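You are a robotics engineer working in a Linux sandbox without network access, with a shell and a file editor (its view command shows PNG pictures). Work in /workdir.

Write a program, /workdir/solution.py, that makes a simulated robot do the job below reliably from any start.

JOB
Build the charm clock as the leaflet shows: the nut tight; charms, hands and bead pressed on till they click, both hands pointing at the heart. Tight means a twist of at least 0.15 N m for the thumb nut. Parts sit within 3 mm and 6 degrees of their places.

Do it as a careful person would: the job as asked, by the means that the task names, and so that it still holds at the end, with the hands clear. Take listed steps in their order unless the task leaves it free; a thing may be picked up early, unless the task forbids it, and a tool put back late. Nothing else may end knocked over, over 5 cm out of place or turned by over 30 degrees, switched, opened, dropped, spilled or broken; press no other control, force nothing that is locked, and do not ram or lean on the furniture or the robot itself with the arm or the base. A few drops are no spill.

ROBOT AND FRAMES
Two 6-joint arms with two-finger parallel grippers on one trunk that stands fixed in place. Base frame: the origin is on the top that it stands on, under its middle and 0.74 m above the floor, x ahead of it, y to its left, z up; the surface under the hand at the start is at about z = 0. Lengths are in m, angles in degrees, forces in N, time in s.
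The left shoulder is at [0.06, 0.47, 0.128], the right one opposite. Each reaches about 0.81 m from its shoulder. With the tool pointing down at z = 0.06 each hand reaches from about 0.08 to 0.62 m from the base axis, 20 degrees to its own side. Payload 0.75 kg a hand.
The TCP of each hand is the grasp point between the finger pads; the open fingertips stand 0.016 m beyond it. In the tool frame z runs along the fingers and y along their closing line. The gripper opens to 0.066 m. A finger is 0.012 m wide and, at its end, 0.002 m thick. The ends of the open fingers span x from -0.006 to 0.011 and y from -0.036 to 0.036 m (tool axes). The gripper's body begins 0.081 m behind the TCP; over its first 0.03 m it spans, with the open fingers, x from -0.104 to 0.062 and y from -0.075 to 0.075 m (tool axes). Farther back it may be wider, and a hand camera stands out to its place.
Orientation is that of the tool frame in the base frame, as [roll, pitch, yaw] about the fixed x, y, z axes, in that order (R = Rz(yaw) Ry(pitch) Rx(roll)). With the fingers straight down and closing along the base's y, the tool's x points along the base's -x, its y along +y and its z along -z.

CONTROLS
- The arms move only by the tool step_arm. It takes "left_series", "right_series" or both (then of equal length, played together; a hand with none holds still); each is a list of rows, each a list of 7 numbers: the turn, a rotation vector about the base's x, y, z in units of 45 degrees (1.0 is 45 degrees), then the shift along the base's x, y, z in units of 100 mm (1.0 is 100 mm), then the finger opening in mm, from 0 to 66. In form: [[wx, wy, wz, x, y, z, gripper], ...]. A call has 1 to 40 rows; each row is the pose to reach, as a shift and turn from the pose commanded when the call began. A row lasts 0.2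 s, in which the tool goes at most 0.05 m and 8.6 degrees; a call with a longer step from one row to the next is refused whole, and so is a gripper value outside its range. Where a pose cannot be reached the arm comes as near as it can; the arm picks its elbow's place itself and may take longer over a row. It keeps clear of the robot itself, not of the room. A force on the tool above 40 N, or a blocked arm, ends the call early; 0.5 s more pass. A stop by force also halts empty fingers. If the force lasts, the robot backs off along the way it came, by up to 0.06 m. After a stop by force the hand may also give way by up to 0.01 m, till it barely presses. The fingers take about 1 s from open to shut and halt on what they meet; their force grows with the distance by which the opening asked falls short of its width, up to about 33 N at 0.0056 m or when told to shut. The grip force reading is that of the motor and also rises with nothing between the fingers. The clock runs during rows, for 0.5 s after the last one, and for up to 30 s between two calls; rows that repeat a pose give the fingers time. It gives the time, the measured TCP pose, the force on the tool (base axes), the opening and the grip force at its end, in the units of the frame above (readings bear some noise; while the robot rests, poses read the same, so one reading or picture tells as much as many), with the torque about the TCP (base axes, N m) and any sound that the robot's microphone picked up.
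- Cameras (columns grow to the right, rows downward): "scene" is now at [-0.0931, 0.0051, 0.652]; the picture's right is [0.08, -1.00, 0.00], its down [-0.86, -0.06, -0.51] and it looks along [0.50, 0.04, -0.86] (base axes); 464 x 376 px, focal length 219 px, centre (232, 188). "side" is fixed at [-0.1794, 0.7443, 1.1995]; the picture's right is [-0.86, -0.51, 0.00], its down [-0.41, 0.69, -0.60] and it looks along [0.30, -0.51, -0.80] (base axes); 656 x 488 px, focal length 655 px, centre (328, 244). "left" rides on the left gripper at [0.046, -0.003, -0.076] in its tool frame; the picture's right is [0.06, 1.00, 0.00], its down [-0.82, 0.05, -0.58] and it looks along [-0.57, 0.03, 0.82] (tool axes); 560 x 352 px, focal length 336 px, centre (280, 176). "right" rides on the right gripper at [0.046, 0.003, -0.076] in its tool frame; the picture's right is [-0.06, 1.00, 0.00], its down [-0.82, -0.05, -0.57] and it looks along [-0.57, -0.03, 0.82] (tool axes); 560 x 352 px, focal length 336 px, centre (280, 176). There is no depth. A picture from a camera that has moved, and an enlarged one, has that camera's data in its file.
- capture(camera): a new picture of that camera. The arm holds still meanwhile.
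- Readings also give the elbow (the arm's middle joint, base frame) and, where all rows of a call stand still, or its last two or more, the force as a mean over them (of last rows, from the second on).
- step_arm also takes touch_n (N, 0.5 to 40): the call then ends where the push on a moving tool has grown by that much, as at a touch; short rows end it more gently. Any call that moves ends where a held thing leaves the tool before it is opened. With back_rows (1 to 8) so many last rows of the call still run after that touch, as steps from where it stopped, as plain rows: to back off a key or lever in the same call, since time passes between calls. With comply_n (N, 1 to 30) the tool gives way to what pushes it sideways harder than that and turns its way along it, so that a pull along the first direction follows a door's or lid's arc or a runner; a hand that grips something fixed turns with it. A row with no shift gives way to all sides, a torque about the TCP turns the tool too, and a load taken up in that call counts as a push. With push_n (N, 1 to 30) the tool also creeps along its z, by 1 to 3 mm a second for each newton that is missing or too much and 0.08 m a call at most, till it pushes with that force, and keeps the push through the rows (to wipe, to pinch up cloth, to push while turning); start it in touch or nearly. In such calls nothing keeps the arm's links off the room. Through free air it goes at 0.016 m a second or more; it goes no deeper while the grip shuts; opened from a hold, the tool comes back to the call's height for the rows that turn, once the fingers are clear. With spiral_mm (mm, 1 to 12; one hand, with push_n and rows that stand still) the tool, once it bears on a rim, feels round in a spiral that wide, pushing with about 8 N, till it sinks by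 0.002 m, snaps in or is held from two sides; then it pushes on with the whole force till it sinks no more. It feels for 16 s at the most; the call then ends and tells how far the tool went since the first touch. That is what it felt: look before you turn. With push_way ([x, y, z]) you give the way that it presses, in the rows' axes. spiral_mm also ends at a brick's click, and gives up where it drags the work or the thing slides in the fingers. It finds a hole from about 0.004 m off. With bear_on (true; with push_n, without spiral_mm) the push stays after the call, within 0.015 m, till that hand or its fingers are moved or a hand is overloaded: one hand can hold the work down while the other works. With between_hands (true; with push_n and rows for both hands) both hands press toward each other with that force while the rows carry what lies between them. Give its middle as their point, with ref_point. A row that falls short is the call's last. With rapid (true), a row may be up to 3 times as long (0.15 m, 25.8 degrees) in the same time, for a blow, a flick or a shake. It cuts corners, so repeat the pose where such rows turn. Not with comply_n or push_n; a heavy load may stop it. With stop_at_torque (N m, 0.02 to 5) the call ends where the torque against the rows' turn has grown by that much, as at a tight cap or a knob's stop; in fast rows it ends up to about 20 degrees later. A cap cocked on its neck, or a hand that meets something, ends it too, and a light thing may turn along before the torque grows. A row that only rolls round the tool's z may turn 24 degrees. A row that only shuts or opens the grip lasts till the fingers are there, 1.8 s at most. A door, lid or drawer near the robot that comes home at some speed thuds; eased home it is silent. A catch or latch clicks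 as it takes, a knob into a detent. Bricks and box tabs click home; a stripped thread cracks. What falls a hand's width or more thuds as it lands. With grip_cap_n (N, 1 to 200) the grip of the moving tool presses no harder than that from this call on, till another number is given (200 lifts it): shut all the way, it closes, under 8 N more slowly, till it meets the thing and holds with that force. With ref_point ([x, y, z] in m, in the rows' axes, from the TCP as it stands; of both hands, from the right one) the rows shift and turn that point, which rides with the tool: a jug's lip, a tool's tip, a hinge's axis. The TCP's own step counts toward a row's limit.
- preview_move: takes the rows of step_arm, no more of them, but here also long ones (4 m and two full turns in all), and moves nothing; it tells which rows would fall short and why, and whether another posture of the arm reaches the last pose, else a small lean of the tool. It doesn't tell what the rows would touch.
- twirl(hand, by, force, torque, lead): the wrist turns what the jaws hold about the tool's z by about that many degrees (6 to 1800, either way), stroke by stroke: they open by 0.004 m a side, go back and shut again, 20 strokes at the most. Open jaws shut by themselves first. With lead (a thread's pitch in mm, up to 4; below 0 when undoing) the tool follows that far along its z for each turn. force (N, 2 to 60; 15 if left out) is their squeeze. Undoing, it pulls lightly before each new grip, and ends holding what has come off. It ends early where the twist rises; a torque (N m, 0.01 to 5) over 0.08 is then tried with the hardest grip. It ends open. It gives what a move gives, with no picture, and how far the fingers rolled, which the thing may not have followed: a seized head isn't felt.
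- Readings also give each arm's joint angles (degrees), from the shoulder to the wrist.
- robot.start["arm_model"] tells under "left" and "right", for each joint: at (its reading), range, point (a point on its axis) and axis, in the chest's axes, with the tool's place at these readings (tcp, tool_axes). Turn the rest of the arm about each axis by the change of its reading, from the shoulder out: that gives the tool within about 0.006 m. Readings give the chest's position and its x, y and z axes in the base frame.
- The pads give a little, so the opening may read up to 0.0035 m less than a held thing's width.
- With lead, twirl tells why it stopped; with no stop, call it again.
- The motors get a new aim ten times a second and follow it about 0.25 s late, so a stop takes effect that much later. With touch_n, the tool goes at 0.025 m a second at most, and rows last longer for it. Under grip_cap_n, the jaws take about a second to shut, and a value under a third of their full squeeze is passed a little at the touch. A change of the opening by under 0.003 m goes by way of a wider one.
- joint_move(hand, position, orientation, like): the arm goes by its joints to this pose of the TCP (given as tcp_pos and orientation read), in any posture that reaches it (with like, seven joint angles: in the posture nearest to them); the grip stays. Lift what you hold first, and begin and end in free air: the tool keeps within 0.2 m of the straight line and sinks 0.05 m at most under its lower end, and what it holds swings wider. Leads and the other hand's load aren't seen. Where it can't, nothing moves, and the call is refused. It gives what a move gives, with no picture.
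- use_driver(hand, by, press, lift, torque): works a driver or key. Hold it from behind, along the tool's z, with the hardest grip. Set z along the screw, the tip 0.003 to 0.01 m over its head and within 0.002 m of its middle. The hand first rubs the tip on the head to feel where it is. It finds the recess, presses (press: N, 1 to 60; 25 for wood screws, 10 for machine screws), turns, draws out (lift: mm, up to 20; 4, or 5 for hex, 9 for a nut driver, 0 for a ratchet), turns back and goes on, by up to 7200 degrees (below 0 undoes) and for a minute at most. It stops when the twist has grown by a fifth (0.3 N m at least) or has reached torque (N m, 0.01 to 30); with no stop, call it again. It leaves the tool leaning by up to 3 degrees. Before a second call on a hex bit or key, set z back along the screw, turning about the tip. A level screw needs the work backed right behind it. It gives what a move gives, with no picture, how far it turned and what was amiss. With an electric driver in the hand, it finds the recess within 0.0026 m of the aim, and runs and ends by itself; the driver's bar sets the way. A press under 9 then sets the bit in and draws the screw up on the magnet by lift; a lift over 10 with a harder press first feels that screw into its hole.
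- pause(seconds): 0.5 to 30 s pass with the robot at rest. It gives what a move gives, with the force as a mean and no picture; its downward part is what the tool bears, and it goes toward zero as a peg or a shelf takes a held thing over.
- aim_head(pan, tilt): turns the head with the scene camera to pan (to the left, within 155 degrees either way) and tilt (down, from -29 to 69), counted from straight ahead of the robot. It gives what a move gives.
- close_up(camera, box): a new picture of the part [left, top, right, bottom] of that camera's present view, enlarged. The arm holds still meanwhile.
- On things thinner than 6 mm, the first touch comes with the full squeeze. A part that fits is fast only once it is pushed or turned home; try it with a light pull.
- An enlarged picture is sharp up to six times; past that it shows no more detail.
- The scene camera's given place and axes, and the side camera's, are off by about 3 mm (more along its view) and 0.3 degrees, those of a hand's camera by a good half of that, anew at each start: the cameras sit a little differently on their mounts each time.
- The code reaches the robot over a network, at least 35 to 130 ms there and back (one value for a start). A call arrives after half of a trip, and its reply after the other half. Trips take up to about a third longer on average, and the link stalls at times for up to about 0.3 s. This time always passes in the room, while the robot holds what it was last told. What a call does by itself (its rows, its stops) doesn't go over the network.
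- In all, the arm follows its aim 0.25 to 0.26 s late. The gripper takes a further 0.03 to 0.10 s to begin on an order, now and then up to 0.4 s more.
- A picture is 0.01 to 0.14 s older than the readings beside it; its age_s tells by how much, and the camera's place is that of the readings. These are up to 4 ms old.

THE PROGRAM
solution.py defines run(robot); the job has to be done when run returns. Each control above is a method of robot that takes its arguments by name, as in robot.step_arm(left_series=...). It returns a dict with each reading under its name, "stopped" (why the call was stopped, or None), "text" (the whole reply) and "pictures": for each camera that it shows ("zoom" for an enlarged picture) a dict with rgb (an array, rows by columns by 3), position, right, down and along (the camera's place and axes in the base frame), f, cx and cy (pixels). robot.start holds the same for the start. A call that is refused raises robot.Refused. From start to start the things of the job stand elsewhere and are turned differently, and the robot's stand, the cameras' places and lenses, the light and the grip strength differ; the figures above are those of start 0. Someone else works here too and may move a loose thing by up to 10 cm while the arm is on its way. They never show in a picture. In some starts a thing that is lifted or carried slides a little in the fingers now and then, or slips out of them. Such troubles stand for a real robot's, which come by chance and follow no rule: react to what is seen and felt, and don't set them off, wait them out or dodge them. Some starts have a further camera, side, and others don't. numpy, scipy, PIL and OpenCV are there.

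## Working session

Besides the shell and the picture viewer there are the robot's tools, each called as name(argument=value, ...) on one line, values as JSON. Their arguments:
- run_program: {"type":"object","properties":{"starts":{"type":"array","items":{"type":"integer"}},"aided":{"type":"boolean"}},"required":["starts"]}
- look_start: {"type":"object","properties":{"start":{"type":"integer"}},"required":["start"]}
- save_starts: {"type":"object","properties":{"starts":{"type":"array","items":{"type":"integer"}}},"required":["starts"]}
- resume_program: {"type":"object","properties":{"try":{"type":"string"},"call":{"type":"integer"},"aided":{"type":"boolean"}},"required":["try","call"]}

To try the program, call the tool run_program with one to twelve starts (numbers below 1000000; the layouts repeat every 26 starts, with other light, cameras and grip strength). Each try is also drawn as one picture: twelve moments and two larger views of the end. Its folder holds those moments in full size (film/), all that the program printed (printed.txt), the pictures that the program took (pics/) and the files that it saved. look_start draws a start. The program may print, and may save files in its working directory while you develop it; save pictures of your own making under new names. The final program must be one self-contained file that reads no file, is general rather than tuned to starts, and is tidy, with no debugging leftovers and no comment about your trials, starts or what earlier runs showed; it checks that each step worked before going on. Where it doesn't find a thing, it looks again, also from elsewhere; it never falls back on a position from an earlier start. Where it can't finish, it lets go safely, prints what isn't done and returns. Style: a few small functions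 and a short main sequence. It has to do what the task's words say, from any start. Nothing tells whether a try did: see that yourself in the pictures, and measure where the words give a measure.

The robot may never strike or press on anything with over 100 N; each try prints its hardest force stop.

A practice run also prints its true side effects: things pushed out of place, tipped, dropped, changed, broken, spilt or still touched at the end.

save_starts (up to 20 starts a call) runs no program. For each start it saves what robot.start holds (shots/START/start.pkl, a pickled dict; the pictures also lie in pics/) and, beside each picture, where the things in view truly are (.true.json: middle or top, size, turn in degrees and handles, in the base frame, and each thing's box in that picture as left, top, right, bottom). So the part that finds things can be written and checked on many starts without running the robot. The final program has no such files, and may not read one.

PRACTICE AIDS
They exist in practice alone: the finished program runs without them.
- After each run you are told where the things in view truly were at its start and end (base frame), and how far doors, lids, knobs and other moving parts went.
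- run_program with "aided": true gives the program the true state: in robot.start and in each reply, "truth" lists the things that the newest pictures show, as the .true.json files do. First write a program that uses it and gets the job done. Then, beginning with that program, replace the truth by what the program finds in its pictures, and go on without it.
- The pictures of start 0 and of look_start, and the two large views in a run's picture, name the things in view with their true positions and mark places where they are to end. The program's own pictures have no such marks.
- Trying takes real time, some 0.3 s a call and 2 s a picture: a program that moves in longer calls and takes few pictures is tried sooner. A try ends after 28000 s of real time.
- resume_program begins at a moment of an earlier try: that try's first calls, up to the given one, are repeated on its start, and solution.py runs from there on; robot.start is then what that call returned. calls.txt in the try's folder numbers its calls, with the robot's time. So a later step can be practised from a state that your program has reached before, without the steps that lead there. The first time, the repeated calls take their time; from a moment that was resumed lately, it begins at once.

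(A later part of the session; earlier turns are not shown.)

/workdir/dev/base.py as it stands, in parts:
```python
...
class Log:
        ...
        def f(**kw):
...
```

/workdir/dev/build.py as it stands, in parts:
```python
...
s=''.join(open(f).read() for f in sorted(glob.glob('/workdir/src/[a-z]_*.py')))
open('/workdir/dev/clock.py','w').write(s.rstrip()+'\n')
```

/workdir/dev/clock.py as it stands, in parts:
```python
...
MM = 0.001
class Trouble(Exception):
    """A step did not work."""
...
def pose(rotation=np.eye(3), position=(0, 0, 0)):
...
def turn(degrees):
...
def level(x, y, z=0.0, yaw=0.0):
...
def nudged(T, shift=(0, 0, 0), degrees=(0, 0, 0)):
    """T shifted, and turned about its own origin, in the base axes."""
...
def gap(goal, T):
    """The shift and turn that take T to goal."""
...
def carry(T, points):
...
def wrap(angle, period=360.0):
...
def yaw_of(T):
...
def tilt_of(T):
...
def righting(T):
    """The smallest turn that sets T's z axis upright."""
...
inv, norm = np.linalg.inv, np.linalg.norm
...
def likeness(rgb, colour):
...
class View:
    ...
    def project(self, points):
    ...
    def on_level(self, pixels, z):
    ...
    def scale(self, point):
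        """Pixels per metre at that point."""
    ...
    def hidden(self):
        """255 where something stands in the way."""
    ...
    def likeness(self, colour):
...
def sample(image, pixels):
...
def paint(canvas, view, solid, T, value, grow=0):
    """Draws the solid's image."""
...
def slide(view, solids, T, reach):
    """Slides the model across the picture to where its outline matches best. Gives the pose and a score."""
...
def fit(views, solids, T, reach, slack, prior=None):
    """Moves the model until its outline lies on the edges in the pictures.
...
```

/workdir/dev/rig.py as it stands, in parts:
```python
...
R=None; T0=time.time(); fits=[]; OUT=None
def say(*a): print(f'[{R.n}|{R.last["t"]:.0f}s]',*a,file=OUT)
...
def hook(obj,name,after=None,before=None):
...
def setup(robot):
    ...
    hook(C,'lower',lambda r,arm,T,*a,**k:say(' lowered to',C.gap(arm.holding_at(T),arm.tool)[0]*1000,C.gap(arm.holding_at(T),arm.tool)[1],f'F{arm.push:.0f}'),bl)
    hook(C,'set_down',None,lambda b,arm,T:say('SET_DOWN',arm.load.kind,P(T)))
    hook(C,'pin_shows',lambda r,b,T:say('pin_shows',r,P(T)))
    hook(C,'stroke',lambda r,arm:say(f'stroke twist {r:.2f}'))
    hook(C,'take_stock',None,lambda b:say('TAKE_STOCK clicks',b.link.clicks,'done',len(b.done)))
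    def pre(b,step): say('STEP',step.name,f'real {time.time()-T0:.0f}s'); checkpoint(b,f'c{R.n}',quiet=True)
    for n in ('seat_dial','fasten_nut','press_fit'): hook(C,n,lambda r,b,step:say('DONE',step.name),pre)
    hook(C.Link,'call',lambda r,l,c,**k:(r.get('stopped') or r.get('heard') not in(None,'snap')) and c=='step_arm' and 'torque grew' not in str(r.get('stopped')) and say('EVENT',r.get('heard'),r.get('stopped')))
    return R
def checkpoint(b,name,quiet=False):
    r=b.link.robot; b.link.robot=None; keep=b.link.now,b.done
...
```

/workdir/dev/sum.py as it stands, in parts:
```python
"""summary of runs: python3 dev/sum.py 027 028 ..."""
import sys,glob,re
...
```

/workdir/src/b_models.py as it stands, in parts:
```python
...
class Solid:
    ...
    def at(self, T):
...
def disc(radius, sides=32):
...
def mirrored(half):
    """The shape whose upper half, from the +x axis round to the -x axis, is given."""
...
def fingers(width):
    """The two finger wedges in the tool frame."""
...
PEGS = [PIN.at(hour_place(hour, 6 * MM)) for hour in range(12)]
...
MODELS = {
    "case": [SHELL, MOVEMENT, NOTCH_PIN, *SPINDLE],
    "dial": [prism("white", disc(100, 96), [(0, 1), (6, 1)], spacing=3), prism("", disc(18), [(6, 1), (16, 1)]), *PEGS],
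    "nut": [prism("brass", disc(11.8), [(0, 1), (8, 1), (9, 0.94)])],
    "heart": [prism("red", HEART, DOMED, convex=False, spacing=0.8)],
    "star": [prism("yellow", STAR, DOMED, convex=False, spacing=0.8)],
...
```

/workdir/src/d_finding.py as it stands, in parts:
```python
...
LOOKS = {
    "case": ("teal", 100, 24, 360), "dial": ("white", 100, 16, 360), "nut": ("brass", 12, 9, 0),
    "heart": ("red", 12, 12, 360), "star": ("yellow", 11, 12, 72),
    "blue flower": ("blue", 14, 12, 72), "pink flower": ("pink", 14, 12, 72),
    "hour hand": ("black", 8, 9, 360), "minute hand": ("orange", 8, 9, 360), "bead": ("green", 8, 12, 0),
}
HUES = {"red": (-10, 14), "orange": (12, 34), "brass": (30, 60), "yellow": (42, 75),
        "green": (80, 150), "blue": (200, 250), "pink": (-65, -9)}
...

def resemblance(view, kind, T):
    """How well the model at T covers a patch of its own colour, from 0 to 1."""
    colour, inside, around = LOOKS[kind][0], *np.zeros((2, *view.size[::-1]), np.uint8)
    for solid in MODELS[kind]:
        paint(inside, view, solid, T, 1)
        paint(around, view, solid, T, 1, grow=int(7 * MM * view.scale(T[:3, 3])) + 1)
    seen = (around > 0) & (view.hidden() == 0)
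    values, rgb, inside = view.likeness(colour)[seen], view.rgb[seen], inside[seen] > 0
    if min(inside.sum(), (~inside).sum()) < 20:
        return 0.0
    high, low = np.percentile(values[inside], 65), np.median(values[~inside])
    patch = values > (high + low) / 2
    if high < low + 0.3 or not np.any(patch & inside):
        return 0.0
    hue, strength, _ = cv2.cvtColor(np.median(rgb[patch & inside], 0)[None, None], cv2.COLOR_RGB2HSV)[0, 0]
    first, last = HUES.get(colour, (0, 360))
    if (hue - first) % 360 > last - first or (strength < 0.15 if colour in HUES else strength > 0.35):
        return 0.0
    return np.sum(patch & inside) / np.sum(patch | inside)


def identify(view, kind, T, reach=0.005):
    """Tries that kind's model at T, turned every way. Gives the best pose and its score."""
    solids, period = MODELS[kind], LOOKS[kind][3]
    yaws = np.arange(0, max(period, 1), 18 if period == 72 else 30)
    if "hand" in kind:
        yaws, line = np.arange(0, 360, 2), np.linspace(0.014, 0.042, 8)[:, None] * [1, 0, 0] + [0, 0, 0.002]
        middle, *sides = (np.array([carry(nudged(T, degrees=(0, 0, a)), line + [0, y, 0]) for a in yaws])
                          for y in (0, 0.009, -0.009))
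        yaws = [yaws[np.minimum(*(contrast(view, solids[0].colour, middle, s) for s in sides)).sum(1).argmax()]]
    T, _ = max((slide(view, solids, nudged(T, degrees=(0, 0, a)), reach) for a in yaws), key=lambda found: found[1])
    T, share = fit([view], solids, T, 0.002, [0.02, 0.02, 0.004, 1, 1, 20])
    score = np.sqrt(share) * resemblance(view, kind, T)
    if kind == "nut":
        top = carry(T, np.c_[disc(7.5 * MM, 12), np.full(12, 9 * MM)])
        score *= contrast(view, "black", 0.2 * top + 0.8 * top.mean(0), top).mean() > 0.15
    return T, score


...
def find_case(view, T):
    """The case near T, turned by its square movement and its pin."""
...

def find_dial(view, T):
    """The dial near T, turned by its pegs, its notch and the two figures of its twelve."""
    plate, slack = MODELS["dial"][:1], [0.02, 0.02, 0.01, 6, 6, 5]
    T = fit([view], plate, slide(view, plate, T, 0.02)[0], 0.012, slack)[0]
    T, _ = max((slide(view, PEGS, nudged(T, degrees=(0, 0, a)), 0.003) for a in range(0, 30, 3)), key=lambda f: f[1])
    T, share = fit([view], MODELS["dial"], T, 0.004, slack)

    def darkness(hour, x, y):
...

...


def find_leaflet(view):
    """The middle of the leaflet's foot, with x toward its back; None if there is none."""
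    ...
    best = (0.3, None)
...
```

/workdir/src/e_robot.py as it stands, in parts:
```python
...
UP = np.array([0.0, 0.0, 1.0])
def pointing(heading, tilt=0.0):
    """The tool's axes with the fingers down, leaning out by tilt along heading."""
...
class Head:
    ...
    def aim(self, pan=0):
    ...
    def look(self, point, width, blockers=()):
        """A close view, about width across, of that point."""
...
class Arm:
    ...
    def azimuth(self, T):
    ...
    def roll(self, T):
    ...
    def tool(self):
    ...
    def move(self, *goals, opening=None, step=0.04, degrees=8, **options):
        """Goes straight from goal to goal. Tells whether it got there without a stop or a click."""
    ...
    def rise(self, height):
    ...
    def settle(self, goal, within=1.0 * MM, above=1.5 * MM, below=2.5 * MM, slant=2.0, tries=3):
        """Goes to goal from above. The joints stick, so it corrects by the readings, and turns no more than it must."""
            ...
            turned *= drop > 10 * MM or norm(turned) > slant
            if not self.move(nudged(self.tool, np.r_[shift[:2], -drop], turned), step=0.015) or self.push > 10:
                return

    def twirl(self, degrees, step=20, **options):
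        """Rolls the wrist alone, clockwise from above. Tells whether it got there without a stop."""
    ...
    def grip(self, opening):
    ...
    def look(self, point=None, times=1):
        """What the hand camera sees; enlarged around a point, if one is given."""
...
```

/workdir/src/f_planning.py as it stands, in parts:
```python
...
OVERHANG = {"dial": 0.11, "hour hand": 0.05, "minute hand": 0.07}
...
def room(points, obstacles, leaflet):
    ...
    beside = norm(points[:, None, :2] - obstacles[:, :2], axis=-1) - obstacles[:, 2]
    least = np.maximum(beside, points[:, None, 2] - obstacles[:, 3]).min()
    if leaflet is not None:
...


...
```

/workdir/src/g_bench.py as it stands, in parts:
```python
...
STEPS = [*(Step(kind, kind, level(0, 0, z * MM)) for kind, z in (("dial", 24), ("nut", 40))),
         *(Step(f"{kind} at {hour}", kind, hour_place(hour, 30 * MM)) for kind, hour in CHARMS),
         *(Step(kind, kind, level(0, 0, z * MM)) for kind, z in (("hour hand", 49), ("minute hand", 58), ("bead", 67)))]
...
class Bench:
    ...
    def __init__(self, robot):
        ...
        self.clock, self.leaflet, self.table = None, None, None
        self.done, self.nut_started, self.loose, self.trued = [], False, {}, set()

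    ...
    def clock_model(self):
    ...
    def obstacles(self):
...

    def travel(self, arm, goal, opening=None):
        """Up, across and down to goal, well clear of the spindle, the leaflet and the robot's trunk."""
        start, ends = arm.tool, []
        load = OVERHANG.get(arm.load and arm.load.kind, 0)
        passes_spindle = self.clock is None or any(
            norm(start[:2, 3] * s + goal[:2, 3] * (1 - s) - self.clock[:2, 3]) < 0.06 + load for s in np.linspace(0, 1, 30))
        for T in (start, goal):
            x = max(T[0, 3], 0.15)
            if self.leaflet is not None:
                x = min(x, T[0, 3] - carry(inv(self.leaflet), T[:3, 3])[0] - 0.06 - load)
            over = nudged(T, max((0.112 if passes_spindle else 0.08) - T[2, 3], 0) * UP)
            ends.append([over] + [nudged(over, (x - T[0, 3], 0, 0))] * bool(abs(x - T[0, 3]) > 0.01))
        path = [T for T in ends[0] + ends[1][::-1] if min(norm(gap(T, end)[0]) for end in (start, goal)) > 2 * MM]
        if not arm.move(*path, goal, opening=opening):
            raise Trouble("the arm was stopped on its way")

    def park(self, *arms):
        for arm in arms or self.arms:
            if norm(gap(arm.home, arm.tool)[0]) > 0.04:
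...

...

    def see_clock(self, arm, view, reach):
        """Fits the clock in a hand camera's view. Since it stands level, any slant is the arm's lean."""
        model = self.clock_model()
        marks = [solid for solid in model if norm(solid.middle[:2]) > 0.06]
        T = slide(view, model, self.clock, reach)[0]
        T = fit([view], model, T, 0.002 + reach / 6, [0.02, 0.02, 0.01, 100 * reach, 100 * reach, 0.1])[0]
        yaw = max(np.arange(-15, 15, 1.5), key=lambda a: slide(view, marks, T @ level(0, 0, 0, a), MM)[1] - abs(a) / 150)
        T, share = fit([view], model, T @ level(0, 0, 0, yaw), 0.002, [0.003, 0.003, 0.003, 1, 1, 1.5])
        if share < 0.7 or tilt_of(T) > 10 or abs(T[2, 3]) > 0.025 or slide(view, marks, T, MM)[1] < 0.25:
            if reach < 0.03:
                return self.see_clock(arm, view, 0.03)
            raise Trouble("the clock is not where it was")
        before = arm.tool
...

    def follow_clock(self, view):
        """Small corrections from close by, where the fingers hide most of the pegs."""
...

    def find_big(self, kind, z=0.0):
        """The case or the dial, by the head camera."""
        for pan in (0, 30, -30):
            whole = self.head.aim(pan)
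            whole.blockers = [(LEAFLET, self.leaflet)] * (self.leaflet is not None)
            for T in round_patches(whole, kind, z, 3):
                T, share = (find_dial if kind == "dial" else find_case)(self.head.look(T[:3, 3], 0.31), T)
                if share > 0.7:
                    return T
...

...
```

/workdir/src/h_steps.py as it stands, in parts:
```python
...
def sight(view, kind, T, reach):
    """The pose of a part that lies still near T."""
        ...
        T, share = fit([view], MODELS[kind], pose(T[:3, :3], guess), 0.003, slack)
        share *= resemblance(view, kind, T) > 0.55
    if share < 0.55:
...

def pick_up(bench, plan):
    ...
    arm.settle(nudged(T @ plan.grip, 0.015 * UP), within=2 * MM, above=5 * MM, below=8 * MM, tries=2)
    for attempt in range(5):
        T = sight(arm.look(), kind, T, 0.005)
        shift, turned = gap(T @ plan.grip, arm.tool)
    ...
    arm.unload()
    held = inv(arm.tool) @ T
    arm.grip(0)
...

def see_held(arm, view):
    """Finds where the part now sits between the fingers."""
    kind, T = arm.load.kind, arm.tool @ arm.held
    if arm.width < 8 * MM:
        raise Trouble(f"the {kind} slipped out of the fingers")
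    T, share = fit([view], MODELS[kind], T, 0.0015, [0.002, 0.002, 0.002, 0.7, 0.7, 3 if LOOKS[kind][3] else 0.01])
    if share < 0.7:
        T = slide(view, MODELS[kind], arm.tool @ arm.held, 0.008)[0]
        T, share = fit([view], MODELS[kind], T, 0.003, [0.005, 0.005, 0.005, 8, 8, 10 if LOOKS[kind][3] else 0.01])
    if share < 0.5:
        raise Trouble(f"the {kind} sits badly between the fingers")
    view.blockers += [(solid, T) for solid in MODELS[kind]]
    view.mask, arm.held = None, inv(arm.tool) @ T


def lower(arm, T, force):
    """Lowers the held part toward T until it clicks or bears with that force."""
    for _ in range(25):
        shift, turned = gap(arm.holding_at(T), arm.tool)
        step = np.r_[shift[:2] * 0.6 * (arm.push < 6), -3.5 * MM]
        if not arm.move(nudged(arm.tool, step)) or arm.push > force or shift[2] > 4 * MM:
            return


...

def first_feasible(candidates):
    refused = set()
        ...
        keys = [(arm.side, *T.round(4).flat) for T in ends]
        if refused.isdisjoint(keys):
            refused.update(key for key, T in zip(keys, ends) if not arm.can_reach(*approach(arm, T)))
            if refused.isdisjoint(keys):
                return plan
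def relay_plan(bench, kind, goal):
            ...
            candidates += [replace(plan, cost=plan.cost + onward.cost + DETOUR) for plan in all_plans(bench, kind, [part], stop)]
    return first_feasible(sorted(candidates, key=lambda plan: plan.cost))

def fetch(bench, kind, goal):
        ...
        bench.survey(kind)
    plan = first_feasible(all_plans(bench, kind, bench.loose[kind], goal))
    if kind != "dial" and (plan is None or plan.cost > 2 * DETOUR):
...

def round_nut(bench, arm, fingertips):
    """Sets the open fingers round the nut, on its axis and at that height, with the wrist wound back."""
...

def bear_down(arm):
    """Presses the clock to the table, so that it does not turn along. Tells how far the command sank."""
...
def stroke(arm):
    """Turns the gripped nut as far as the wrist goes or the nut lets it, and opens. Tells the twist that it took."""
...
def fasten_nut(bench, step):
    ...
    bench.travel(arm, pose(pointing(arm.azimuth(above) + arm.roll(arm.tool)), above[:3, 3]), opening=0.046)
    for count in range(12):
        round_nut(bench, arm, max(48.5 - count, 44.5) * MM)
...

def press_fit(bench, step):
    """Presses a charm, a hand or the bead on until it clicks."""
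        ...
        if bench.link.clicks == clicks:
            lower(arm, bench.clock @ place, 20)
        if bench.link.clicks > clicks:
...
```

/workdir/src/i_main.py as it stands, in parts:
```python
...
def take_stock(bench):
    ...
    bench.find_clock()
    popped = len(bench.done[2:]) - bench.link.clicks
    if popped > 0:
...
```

```bash
cd /workdir && cat > dev/ed.py <<'E'
def sub(p,a,b,n=1):
    p='/workdir/'+p; s=open(p).read(); assert a in s,(p,a); assert n==0 or s.count(a)==n,(p,a,s.count(a)); open(p,'w').write(s.replace(a,b))
def span(p,a,b,new):
    p='/workdir/'+p; s=open(p).read(); i=s.index(a); j=s.index(b,i) if b else len(s); open(p,'w').write(s[:i]+new+s[j:])
E
python3 - <<'E'
import sys; sys.path.insert(0,'/workdir/dev')
from ed import *
span('src/b_models.py','HEART = ','PIN = ','''HEART = mirrored([[6.8, 0], [9.4, 2.1], [10.8, 4.4], [11.2, 6.6], [10.7, 9], [9.3, 11.1], [7.2, 12.5], [4.7, 13.1],
                  [2.1, 12.5], [-0.7, 10.8], [-5, 6.1], [-9.2, 1.6], [-11.3, 0]])
''')
sub('src/b_models.py','disc(11.8)','disc(11.6)')
span('src/d_finding.py','def resemblance(','def identify(','''def resemblance(view, kind, T, strict=True):
    """How well the model at T covers a patch of its own colour, from 0 to 1; if strict, also of its own hue."""
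    colour, inside, around = LOOKS[kind][0], *np.zeros((2, *view.size[::-1]), np.uint8)
    for solid in MODELS[kind]:
        paint(inside, view, solid, T, 1)
        paint(around, view, solid, T, 1, grow=int(7 * MM * view.scale(T[:3, 3])) + 1)
    seen = (around > 0) & (view.hidden() == 0)
    values, rgb, inside = view.likeness(colour)[seen], view.rgb[seen], inside[seen] > 0
    if min(inside.sum(), (~inside).sum()) < 20:
        return 0.0
    high, low = np.percentile(values[inside], 65), np.median(values[~inside])
    patch = values > (high + low) / 2
    if high < low + 0.3 or not np.any(patch & inside):
        return 0.0
    hue, strength, _ = cv2.cvtColor(np.median(rgb[patch & inside], 0)[None, None], cv2.COLOR_RGB2HSV)[0, 0]
    first, last = HUES.get(colour, (0, 360))
    if strict and ((hue - first) % 360 > last - first or (strength < 0.15 if colour in HUES else strength > 0.35)):
        return 0.0
    return np.sum(patch & inside) / np.sum(patch | inside)


''')
span('src/d_finding.py','def find_dial(','def find_leaflet(','''def find_dial(view, T, fitted=()):
    """The dial near T, turned by its pegs, its notch, its figures and the parts fitted to it."""
    plate, marks, slack = MODELS["dial"][:1], [*PEGS, *fitted], [0.02, 0.02, 0.01, 6, 6, 5]
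    T = fit([view], plate, slide(view, plate, T, 0.02)[0], 0.012, slack)[0]
    T, _ = max((slide(view, marks, T @ level(0, 0, 0, a), 0.003) for a in range(0, 360 if fitted else 30, 3)), key=lambda f: f[1])
    T, share = fit([view], [*MODELS["dial"], *fitted], T, 0.004, slack)

    def darkness(hour, x, y):
        points = np.stack(np.meshgrid(np.linspace(*x, 12), np.linspace(*y, 12), 6), -1)[:, :, 0] * MM
        return -sample(view.likeness("white"), view.project(carry(T @ level(0, 0, 0, -30 * hour), points))).mean()

    def evidence(h):
        return (darkness(h, (92, 97), (-3, 3)) - darkness(h, (84, 88), (-3, 3))
                + 3 * darkness(h, (38, 50), (-9, 9)) + sum(darkness(h + k, (38, 50), (-4, 4)) for k in (3, 6, 9)))

    return T @ level(0, 0, 0, 0 if fitted else -30 * max(range(12), key=evidence)), share


''')
sub('src/e_robot.py',"step=0.015) or self.push > 10:","step=0.015) or self.push > 5:")
sub('src/f_planning.py',"least = np.maximum(beside, points[:, None, 2] - obstacles[:, 3]).min()","least = np.maximum(beside, points[:, None, 2] - obstacles[:, 3]).min()")

span('src/g_bench.py','    def travel(','    def park(','''    def travel(self, arm, goal, opening=None):
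        """Up, across and down to goal, clear of the clock, the leaflet and the robot's trunk. A load goes low and slowly."""
        start, ends = arm.tool, []
        overhang = OVERHANG.get(arm.load and arm.load.kind, 0)
        line = np.linspace(start[:2, 3], goal[:2, 3], 30)
        passing = 0 if self.clock is None else norm(line - self.clock[:2, 3], axis=1).min() - overhang
        height = 0.2 * overhang + (0.11 if passing < 0.055 else 0.078 if passing < 0.14 or not arm.load else 0.06)
        for T in (start, goal):
            x = max(T[0, 3], 0.15)
            if self.leaflet is not None:
                x = min(x, T[0, 3] - carry(inv(self.leaflet), T[:3, 3])[0] - 0.06 - overhang)
            over = nudged(T, max(height - T[2, 3], 0) * UP)
            ends.append([over] + [nudged(over, (x - T[0, 3], 0, 0))] * bool(abs(x - T[0, 3]) > 0.01))
        path = [T for T in ends[0] + ends[1][::-1] if min(norm(gap(T, end)[0]) for end in (start, goal)) > 2 * MM]
        if not arm.move(*path, goal, opening=opening, step=0.025 if arm.load else 0.04):
            raise Trouble(f"the {arm.load.kind} slipped out" if arm.load and arm.width < 8 * MM else "the arm was stopped")

''')
span('src/g_bench.py','    def see_clock(','    def follow_clock(','''    def see_clock(self, arm, view, reach):
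        """Fits the clock in a hand camera's view. Since it stands level, any slant is the arm's lean."""
        T, share = match_clock(view, self.clock_model(), self.clock, reach)
        if share < 0.7:
            T, share = match_clock(view, self.clock_model(), self.clock, 0.03)
        if share < 0.6 or tilt_of(T) > 10 or abs(T[2, 3]) > 0.025:
            raise Trouble("the clock is not where it was")
        before = arm.tool
        arm.lean = arm.lean + turn([0, 0, -arm.azimuth(before)]) @ righting(T)
        self.clock = arm.tool @ inv(before) @ T

''')
sub('src/d_finding.py','def find_leaflet(','''def match_clock(view, model, near, reach):
    """The clock within reach of where it was, tried at several turns about the part of it that is in view."""
    marks = [solid for solid in model if solid.middle[2] > 0.026]
    pivot = level(*view.on_level(view.centre, 0.03)[:2])
    starts = [slide(view, model, pivot @ level(0, 0, 0, a) @ inv(pivot) @ near, reach)[0] for a in (0, -5, 5)]
    starts += [slide(view, marks, starts[0] @ level(0, 0, 0, a), 0.004)[0] for a in (0, -5, 5, -10, 10)]
    found = []
    for T in starts:
        T = fit([view], model, T, 0.002 + reach / 6, [0.01, 0.01, 0.005, 100 * reach, 100 * reach, 3])[0]
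        T, share = fit([view], model, T, 0.002, [0.003, 0.003, 0.003, 1, 1, 1.5])
        found.append((T, min(share, 0.25 + fit([view], marks, T, 0.001, [1e-4] * 3 + [0.01] * 3)[1])))
        if found[-1][1] > 0.88:
            break
    return max(found, key=lambda f: f[1] - abs(wrap(yaw_of(f[0]) - yaw_of(near))) / 200)


def find_leaflet(''')
sub('src/g_bench.py','''        for pan in (0, 30, -30):
            whole = self.head.aim(pan)
            whole.blockers''','''        fitted = [solid.at(inv(STEPS[0].place) @ step.place) for step in self.done[2:] for solid in MODELS[step.kind]]
        for pan in (0, 30, -30):
            whole = self.head.aim(pan)
            whole.blockers''')
sub('src/g_bench.py','''                T, share = (find_dial if kind == "dial" else find_case)(self.head.look(T[:3, 3], 0.31), T)
''','''                view = self.head.look(T[:3, 3], 0.31)
                T, share = find_dial(view, T, fitted) if kind == "dial" else find_case(view, T)
''')
sub('src/g_bench.py','self.done, self.nut_started, self.loose, self.trued = [], False, {}, set()','self.done, self.nut_started, self.strokes, self.loose, self.trued = [], False, 0, {}, set()')

H='src/h_steps.py'
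sub(H,'resemblance(view, kind, T) > 0.55','resemblance(view, kind, T, strict=False) > 0.5')
span(H,'    for attempt in range(5):\n        T = sight','    held = inv(arm.tool) @ T','''    spare = 0.0
    for attempt in range(6):
        T = sight(arm.look(), kind, T, 0.005)
        shift, turned = gap(nudged(T @ plan.grip, spare * UP), arm.tool)
        front, side, _ = np.abs(shift * [1, 1, 0] @ arm.tool[:3, :3])
        if front < (1.5 + attempt / 4) * MM and side < 2 * MM and -shift[2] < 1.5 * MM and norm(turned) < 4 and arm.push < 8:
            break
        if arm.push > 4.5:
            arm.rise(0.018)
            spare = min(spare + MM, 2 * MM)
        arm.settle(nudged(T @ plan.grip, spare * UP))
    else:
        raise Trouble(f"the fingers did not get around the {kind}")
''')
span(H,'def see_held(','def lower(','''def see_held(arm, view):
    """Finds where the part now sits between the fingers."""
    kind, before = arm.load.kind, arm.tool @ arm.held
    if arm.width < 8 * MM:
        raise Trouble(f"the {kind} slipped out")
    model, spin = MODELS[kind], bool(LOOKS[kind][3])
    T, share = fit([view], model, before, 0.0015, [0.002, 0.002, 0.002, 0.7, 0.7, 0.01 + 3 * spin])
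    if share < 0.7:
        pads = arm.tool @ level(3 * MM, 0, 12.6 * MM)
        starts = [slide(view, model, pads @ pose(turn([0, pivot, 0])) @ inv(pads) @ before @ level(0, 0, 0, yaw), 0.006)
                  for pivot in range(-80, 81, 20) for yaw in (0, -18, 18, 36, -36)[:1 + 4 * spin]]
        T, share = max((fit([view], model, T, 0.002, [0.003, 0.003, 0.003, 8, 8, 0.01 + 8 * spin])
                        for T, _ in sorted(starts, key=lambda f: -f[1])[:5] + [(before, 0)]),
                       key=lambda f: f[1] - norm(gap(f[0], before)[1]) / 400)
    if share > 0.5:
        arm.held = inv(arm.tool) @ T
    if share <= 0.5 or norm(gap(T, before)[1]) > 15:
        raise Trouble(f"the {kind} has turned between the fingers")
    view.blockers += [(solid, T) for solid in model]
    view.mask = None


''')
sub(H,'''def first_feasible(candidates):''','''def first_feasible(bench, candidates):''')
sub(H,'''        if refused.isdisjoint(keys):
            refused.update''','''        if refused.isdisjoint(keys):
            bench.park(*(other for other in bench.arms if other is not arm))
            refused.update''')
sub(H,'first_feasible(all_plans','first_feasible(bench, all_plans',2)
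sub(H,'first_feasible(sorted','first_feasible(bench, sorted')
span(H,'def round_nut(','def bear_down(','''def round_nut(bench, arm):
    """Sets the open fingers round the nut, on its axis and clear of the dial's boss, with the wrist wound back."""
    lowest, highest = 42.5 * MM, max(53 - 1.2 * bench.strokes, 47) * MM
    arm.twirl(arm.roll(arm.tool) - 162)
    for attempt in range(8):
        bench.see_clock(arm, arm.look(), 0.01)
        goal = pose(pointing(arm.azimuth(arm.tool) + 162), carry(bench.clock, (highest + 15.6 * MM) * UP)) @ level(-MM, 0)
        shift, turned = gap(goal, arm.tool)
        if norm(shift[:2]) < (2 + attempt / 5) * MM and 0 < shift[2] < highest - lowest and norm(turned[:2]) < 1.5:
            return
        arm.settle(nudged(goal, -2 * MM * UP), within=1.5 * MM, above=2 * MM, below=highest - lowest - 2 * MM, slant=1.0)
    raise Trouble("the fingers did not get round the nut")


''')
span(H,'    for count in range(12):','def press_fit(','''    for _ in range(12):
        round_nut(bench, arm)
        arm.grip(0)
        bench.strokes += 1
        if not 0.018 < arm.width < 0.026:
            raise Trouble("the nut is not between the fingers")
        if stroke(arm) >= 0.24:
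            return arm.rise(0.04)
    raise Trouble("the nut did not get tight")


''')
sub(H,"lower(arm, bench.clock @ place, 20)","lower(arm, bench.clock @ place, 12 + 4 * attempt)")
sub('src/i_main.py','''    popped = len(''','''    if len(bench.done) == 1:
        nut = bench.clock @ level(0, 0, 44 * MM)
        view = bench.head.look(nut[:3, 3], 0.1)
        bench.nut_started = resemblance(view, "nut", slide(view, MODELS["nut"], nut, 0.004)[0], strict=False) > 0.5
    popped = len(''')

sub('dev/rig.py',"    return R\n",'''    seen=set()
    def tr(r,l,c,**k):
        for t in r.get('truth') or []:
            key=(t['name'],*np.round(np.array(t['centre'])*100),t['tilt']//10)
            if c=='close_up' and t['tilt']>12 and key not in seen and not any(a.load for a in st['b'].arms): seen.add(key); say('TILTED',t['name'],t['centre'],t['tilt'])
    hook(C.Link,'call',tr)
    hook(C.Bench,'park',None,lambda b,*a:st.__setitem__('b',b))
    def dump(view,model,near,reach):
        os.makedirs('mc',exist_ok=True)
        pickle.dump(dict(rgb=(view.rgb*255).round().astype(np.uint8),pose=view.pose,f=view.f,centre=view.centre,blockers=[(s.rings,s.convex,T) for s,T in view.blockers],done=[C.STEPS.index(s) for s in st['b'].done],near=near,reach=reach),open(f'mc/{R.n:04d}.pkl','wb'))
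    hook(C,'match_clock',lambda r,*a:r[1]<0.85 and (say(f' match {r[1]:.2f}'),dump(*a)))
    return R
''')
sub('dev/sum.py',"EVENT|","EVENT|TILTED|")
E
python3 dev/build.py && python3 -c "
import sys; sys.path.insert(0,'dev'); import clock, rig"; ./use.sh full
```

```text
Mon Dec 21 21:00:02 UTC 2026
```

```bash
cd /workdir; ls; cat solution.py; wc -l src/*.py dev/clock.py; cat dev/full.py; cat dev/rig.py
```

```text
dev
lay.py
lay2.py
mont.py
pics
runs
shots
solution.py
src
src_old1
start0
use.sh
import sys; sys.path.insert(0,'/workdir/dev')
from rig import *
@guarded
def run(robot):
    C.run(robot)
    85 src/a_geometry.py
   110 src/b_models.py
   193 src/c_vision.py
   141 src/d_finding.py
   208 src/e_robot.py
   118 src/f_planning.py
   172 src/g_bench.py
   284 src/h_steps.py
    86 src/i_main.py
  1397 dev/clock.py
  2794 total
from rig import *
@guarded
def run(robot):
    C.run(robot)
"""dev harness: logging, overlays, checkpoints"""
import sys,pickle,os,time,traceback,functools
import numpy as np, cv2
import clock as C
from base import Log
from an import overlay
np.set_printoptions(precision=1, suppress=True, linewidth=200, floatmode='fixed')
R=None; T0=time.time(); fits=[]; OUT=None
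def say(*a): print(f'[{R.n}|{R.last["t"]:.0f}s]',*a,file=OUT)
def P(T): return f'{T[:3,3]*1000} y{C.yaw_of(T):.1f} t{C.tilt_of(T):.1f}'
def flush():
    global fits
    if fits:
        v=fits[-1][0]; last={}
        for w,S,T,sh,n,pose in fits:
            if w is v: last[S[0].colour+str(len(S)>3)]=(S,v.pose@np.linalg.inv(pose)@T,sh,n)
        keep=v.blockers,v.mask; v.blockers=[b for b in v.blockers][:4]; v.mask=None
        im=overlay(v,[(S,T,(255,0,0) if len(S)>3 else (0,255,0)) for S,T,sh,n in last.values()],k=1.5)
        v.blockers,v.mask=keep
        cv2.putText(im,f'{fits[-1][4]} '+' '.join(f'{x[2]:.2f}' for x in last.values()),(4,20),0,0.7,(255,0,255),2)
        os.makedirs('ov',exist_ok=True); cv2.imwrite(f'ov/{fits[-1][4]:04d}.jpg',im[...,::-1])
    fits=[]
def hook(obj,name,after=None,before=None):
    f=getattr(obj,name)
    @functools.wraps(f)
    def g(*a,**k):
        if before: before(*a,**k)
        try: r=f(*a,**k)
        except C.Trouble as e:
            say('!!',name,e); raise
        if after: after(r,*a,**k)
        return r
    setattr(obj,name,g)
def setup(robot):
    global R,OUT
    R=Log(robot); OUT=open('out.txt','w',buffering=1)
    def onfit(r,views,S,*a,**k):
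        if fits and fits[-1][0] is not views[0]: flush()
        if R.log and R.log[-1][1] in('capture','close_up'): fits.append((views[0],S,r[0],r[1],R.n,views[0].pose.copy()))
    hook(C,'fit',onfit)
    st={}
    def bmove(arm,*g,**k): st['a']=arm.tool
    def onmove(r,arm,*g,**k):
        n=arm.link.now; s,t=C.gap(g[-1],st['a']); s2,t2=C.gap(arm.tool,st['a'])
        ex=' '.join(str(n.get(k)) for k in ('heard','stopped',arm.side+' hand out of reach, approached as far as the arm can') if n.get(k))
        say(f'   {arm.side[0]} cmd{s*1000}{np.linalg.norm(t):.0f}° got{s2*1000} z{arm.tool[2,3]*1000:.1f} F{np.array(n[arm.side+"_wrist_force"])} Tz{arm.twist:.2f} w{arm.width*1000:.1f}',ex)
    hook(C.Arm,'move',onmove,bmove)
    hook(C.Arm,'twirl',lambda r,arm,a,**k:say(f'   twirl {a:.0f} roll {arm.roll(arm.tool):.1f} z{arm.tool[2,3]*1000:.1f} Fz{arm.push:.1f} Tz{arm.twist:.2f} w{arm.width*1000:.1f}','' if r else 'STOP',arm.link.now.get('heard') or ''))
    hook(C.Arm,'can_reach',lambda r,arm,*g:r or say('  preview',arm.side,g[1][:3,3]*1000,f'{C.heading_of(g[1]):.0f}',R.log[-1][3]['text'][25:110]))
    hook(C,'sight',lambda r,v,kind,T,reach:say(' sight',kind,P(r),'d',C.gap(r,T)[0]*1000,f'share {fits[-1][3]:.2f}' if fits else ''))
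    def bh(arm,*a): st['h']=arm.held
    hook(C,'see_held',lambda r,arm,v:say(' held',arm.load.kind,arm.held[:3,3]*1000,'d',C.gap(arm.held,st['h'])[0]*1000,C.gap(arm.held,st['h'])[1],f'share {fits[-1][3]:.2f}' if fits else '','SLID'*int(np.linalg.norm(C.gap(arm.held,st['h'])[0])>0.0025 or np.linalg.norm(C.gap(arm.held,st['h'])[1])>6)),bh)
    def bc(b,*a,**k): st['c']=b.clock
    hook(C.Bench,'see_clock',lambda r,b,arm,*a,**k:say(' clock',P(b.clock),'d',C.gap(b.clock,st['c'])[0]*1000,'lean',arm.lean,f'share {fits[-1][3]:.2f}' if fits else ''),bc)
    hook(C.Bench,'follow_clock',lambda r,b,*a,**k:say(' follow',P(b.clock),'d',C.gap(b.clock,st['c'])[0]*1000,f'share {fits[-1][3]:.2f}' if fits else ''),bc)
    hook(C.Bench,'find_clock',lambda r,b:say('find_clock',P(b.clock),'leaflet',None if b.leaflet is None else P(b.leaflet)))
    hook(C.Bench,'survey',lambda r,b,*a,**k:say('survey',{k:[(T[:2,3]*1000).round().astype(int).tolist() for T in v] for k,v in b.loose.items()}))
    hook(C.Arm,'find_fingers',lambda r,a:say('mount',a.side,a.mount_error*1000,f'share {fits[-1][3]:.2f}'))
    hook(C,'pick_up',None,lambda b,p:say(f'PICK {p.kind} {p.arm.side} cost {p.cost:.1f} at {P(p.part)} heading {C.heading_of(p.part@p.grip):.0f} tilt {np.degrees(np.arcsin(p.grip[2,0])):.0f} spin {p.spin}'))
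    def bl(arm,T,*a,**k): say(' lower from',C.gap(arm.holding_at(T),arm.tool)[0]*1000,C.gap(arm.holding_at(T),arm.tool)[1])
    hook(C,'lower',lambda r,arm,T,*a,**k:say(' lowered to',C.gap(arm.holding_at(T),arm.tool)[0]*1000,C.gap(arm.holding_at(T),arm.tool)[1],f'F{arm.push:.0f}'),bl)
    hook(C,'set_down',None,lambda b,arm,T:say('SET_DOWN',arm.load.kind,P(T)))
    hook(C,'pin_shows',lambda r,b,T:say('pin_shows',r,P(T)))
    hook(C,'stroke',lambda r,arm:say(f'stroke twist {r:.2f}'))
    hook(C,'take_stock',None,lambda b:say('TAKE_STOCK clicks',b.link.clicks,'done',len(b.done)))
    def pre(b,step): say('STEP',step.name,f'real {time.time()-T0:.0f}s'); checkpoint(b,f'c{R.n}',quiet=True)
    for n in ('seat_dial','fasten_nut','press_fit'): hook(C,n,lambda r,b,step:say('DONE',step.name),pre)
    hook(C.Link,'call',lambda r,l,c,**k:(r.get('stopped') or r.get('heard') not in(None,'snap')) and c=='step_arm' and 'torque grew' not in str(r.get('stopped')) and say('EVENT',r.get('heard'),r.get('stopped')))
    seen=set()
    def tr(r,l,c,**k):
        for t in r.get('truth') or []:
            key=(t['name'],*np.round(np.array(t['centre'])*100),t['tilt']//10)
            if c=='close_up' and t['tilt']>12 and key not in seen and not any(a.load for a in st['b'].arms): seen.add(key); say('TILTED',t['name'],t['centre'],t['tilt'])
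    hook(C.Link,'call',tr)
    hook(C.Bench,'park',None,lambda b,*a:st.__setitem__('b',b))
    def dump(view,model,near,reach):
        os.makedirs('mc',exist_ok=True)
        pickle.dump(dict(rgb=(view.rgb*255).round().astype(np.uint8),pose=view.pose,f=view.f,centre=view.centre,blockers=[(s.rings,s.convex,T) for s,T in view.blockers],done=[C.STEPS.index(s) for s in st['b'].done],near=near,reach=reach),open(f'mc/{R.n:04d}.pkl','wb'))
    hook(C,'match_clock',lambda r,*a:r[1]<0.85 and (say(f' match {r[1]:.2f}'),dump(*a)))
    return R
def checkpoint(b,name,quiet=False):
    r=b.link.robot; b.link.robot=None; keep=b.link.now,b.done
    b.link.now={k:v for k,v in b.link.now.items() if k!='pictures'}; b.done=[C.STEPS.index(s) for s in b.done]
    views=[v for v in (b.table,getattr(b.head,'whole',None),*(getattr(a,'seen',None) for a in b.arms)) if v is not None]
    store=[(v,v.rgb,v.maps,v.mask) for v in views]
    for v in views: v.maps={}; v.mask=None; v.rgb=v.rgb.astype(np.float16) if v is b.table else None
    os.makedirs('ck',exist_ok=True); pickle.dump(b,open(f'ck/{name}.pkl','wb')); b.link.robot=r; b.link.now,b.done=keep
    for v,*x in store[::-1]: v.rgb,v.maps,v.mask=x
    if not quiet: say('CHECKPOINT',name,'call',R.n,f'real {time.time()-T0:.0f}s')
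def restore(path):
    b=pickle.load(open(path,'rb')); b.link.robot=R; b.done=[C.STEPS[i] for i in b.done]
    if b.table is not None: b.table.rgb=b.table.rgb.astype(np.float32)
    b.link.call('pause',seconds=0.5); return b
def truth(cam,*names,near=None):
    for t in R.capture(camera=cam).get('truth',[]):
        if t['name'] in names or near is not None and np.linalg.norm(np.array(t['centre'][:2])-near[:2])<0.015: say('  TRUTH',t['name'],np.array(t['centre'])*1000,t['yaw'],t['tilt'])
def guarded(f):
    def run(robot):
        setup(robot)
        try: f(R)
        except Exception: traceback.print_exc(file=OUT); traceback.print_exc(limit=-2,file=sys.stdout)
        flush(); R.save(); say(f'END real {time.time()-T0:.0f}s')
    return run
```

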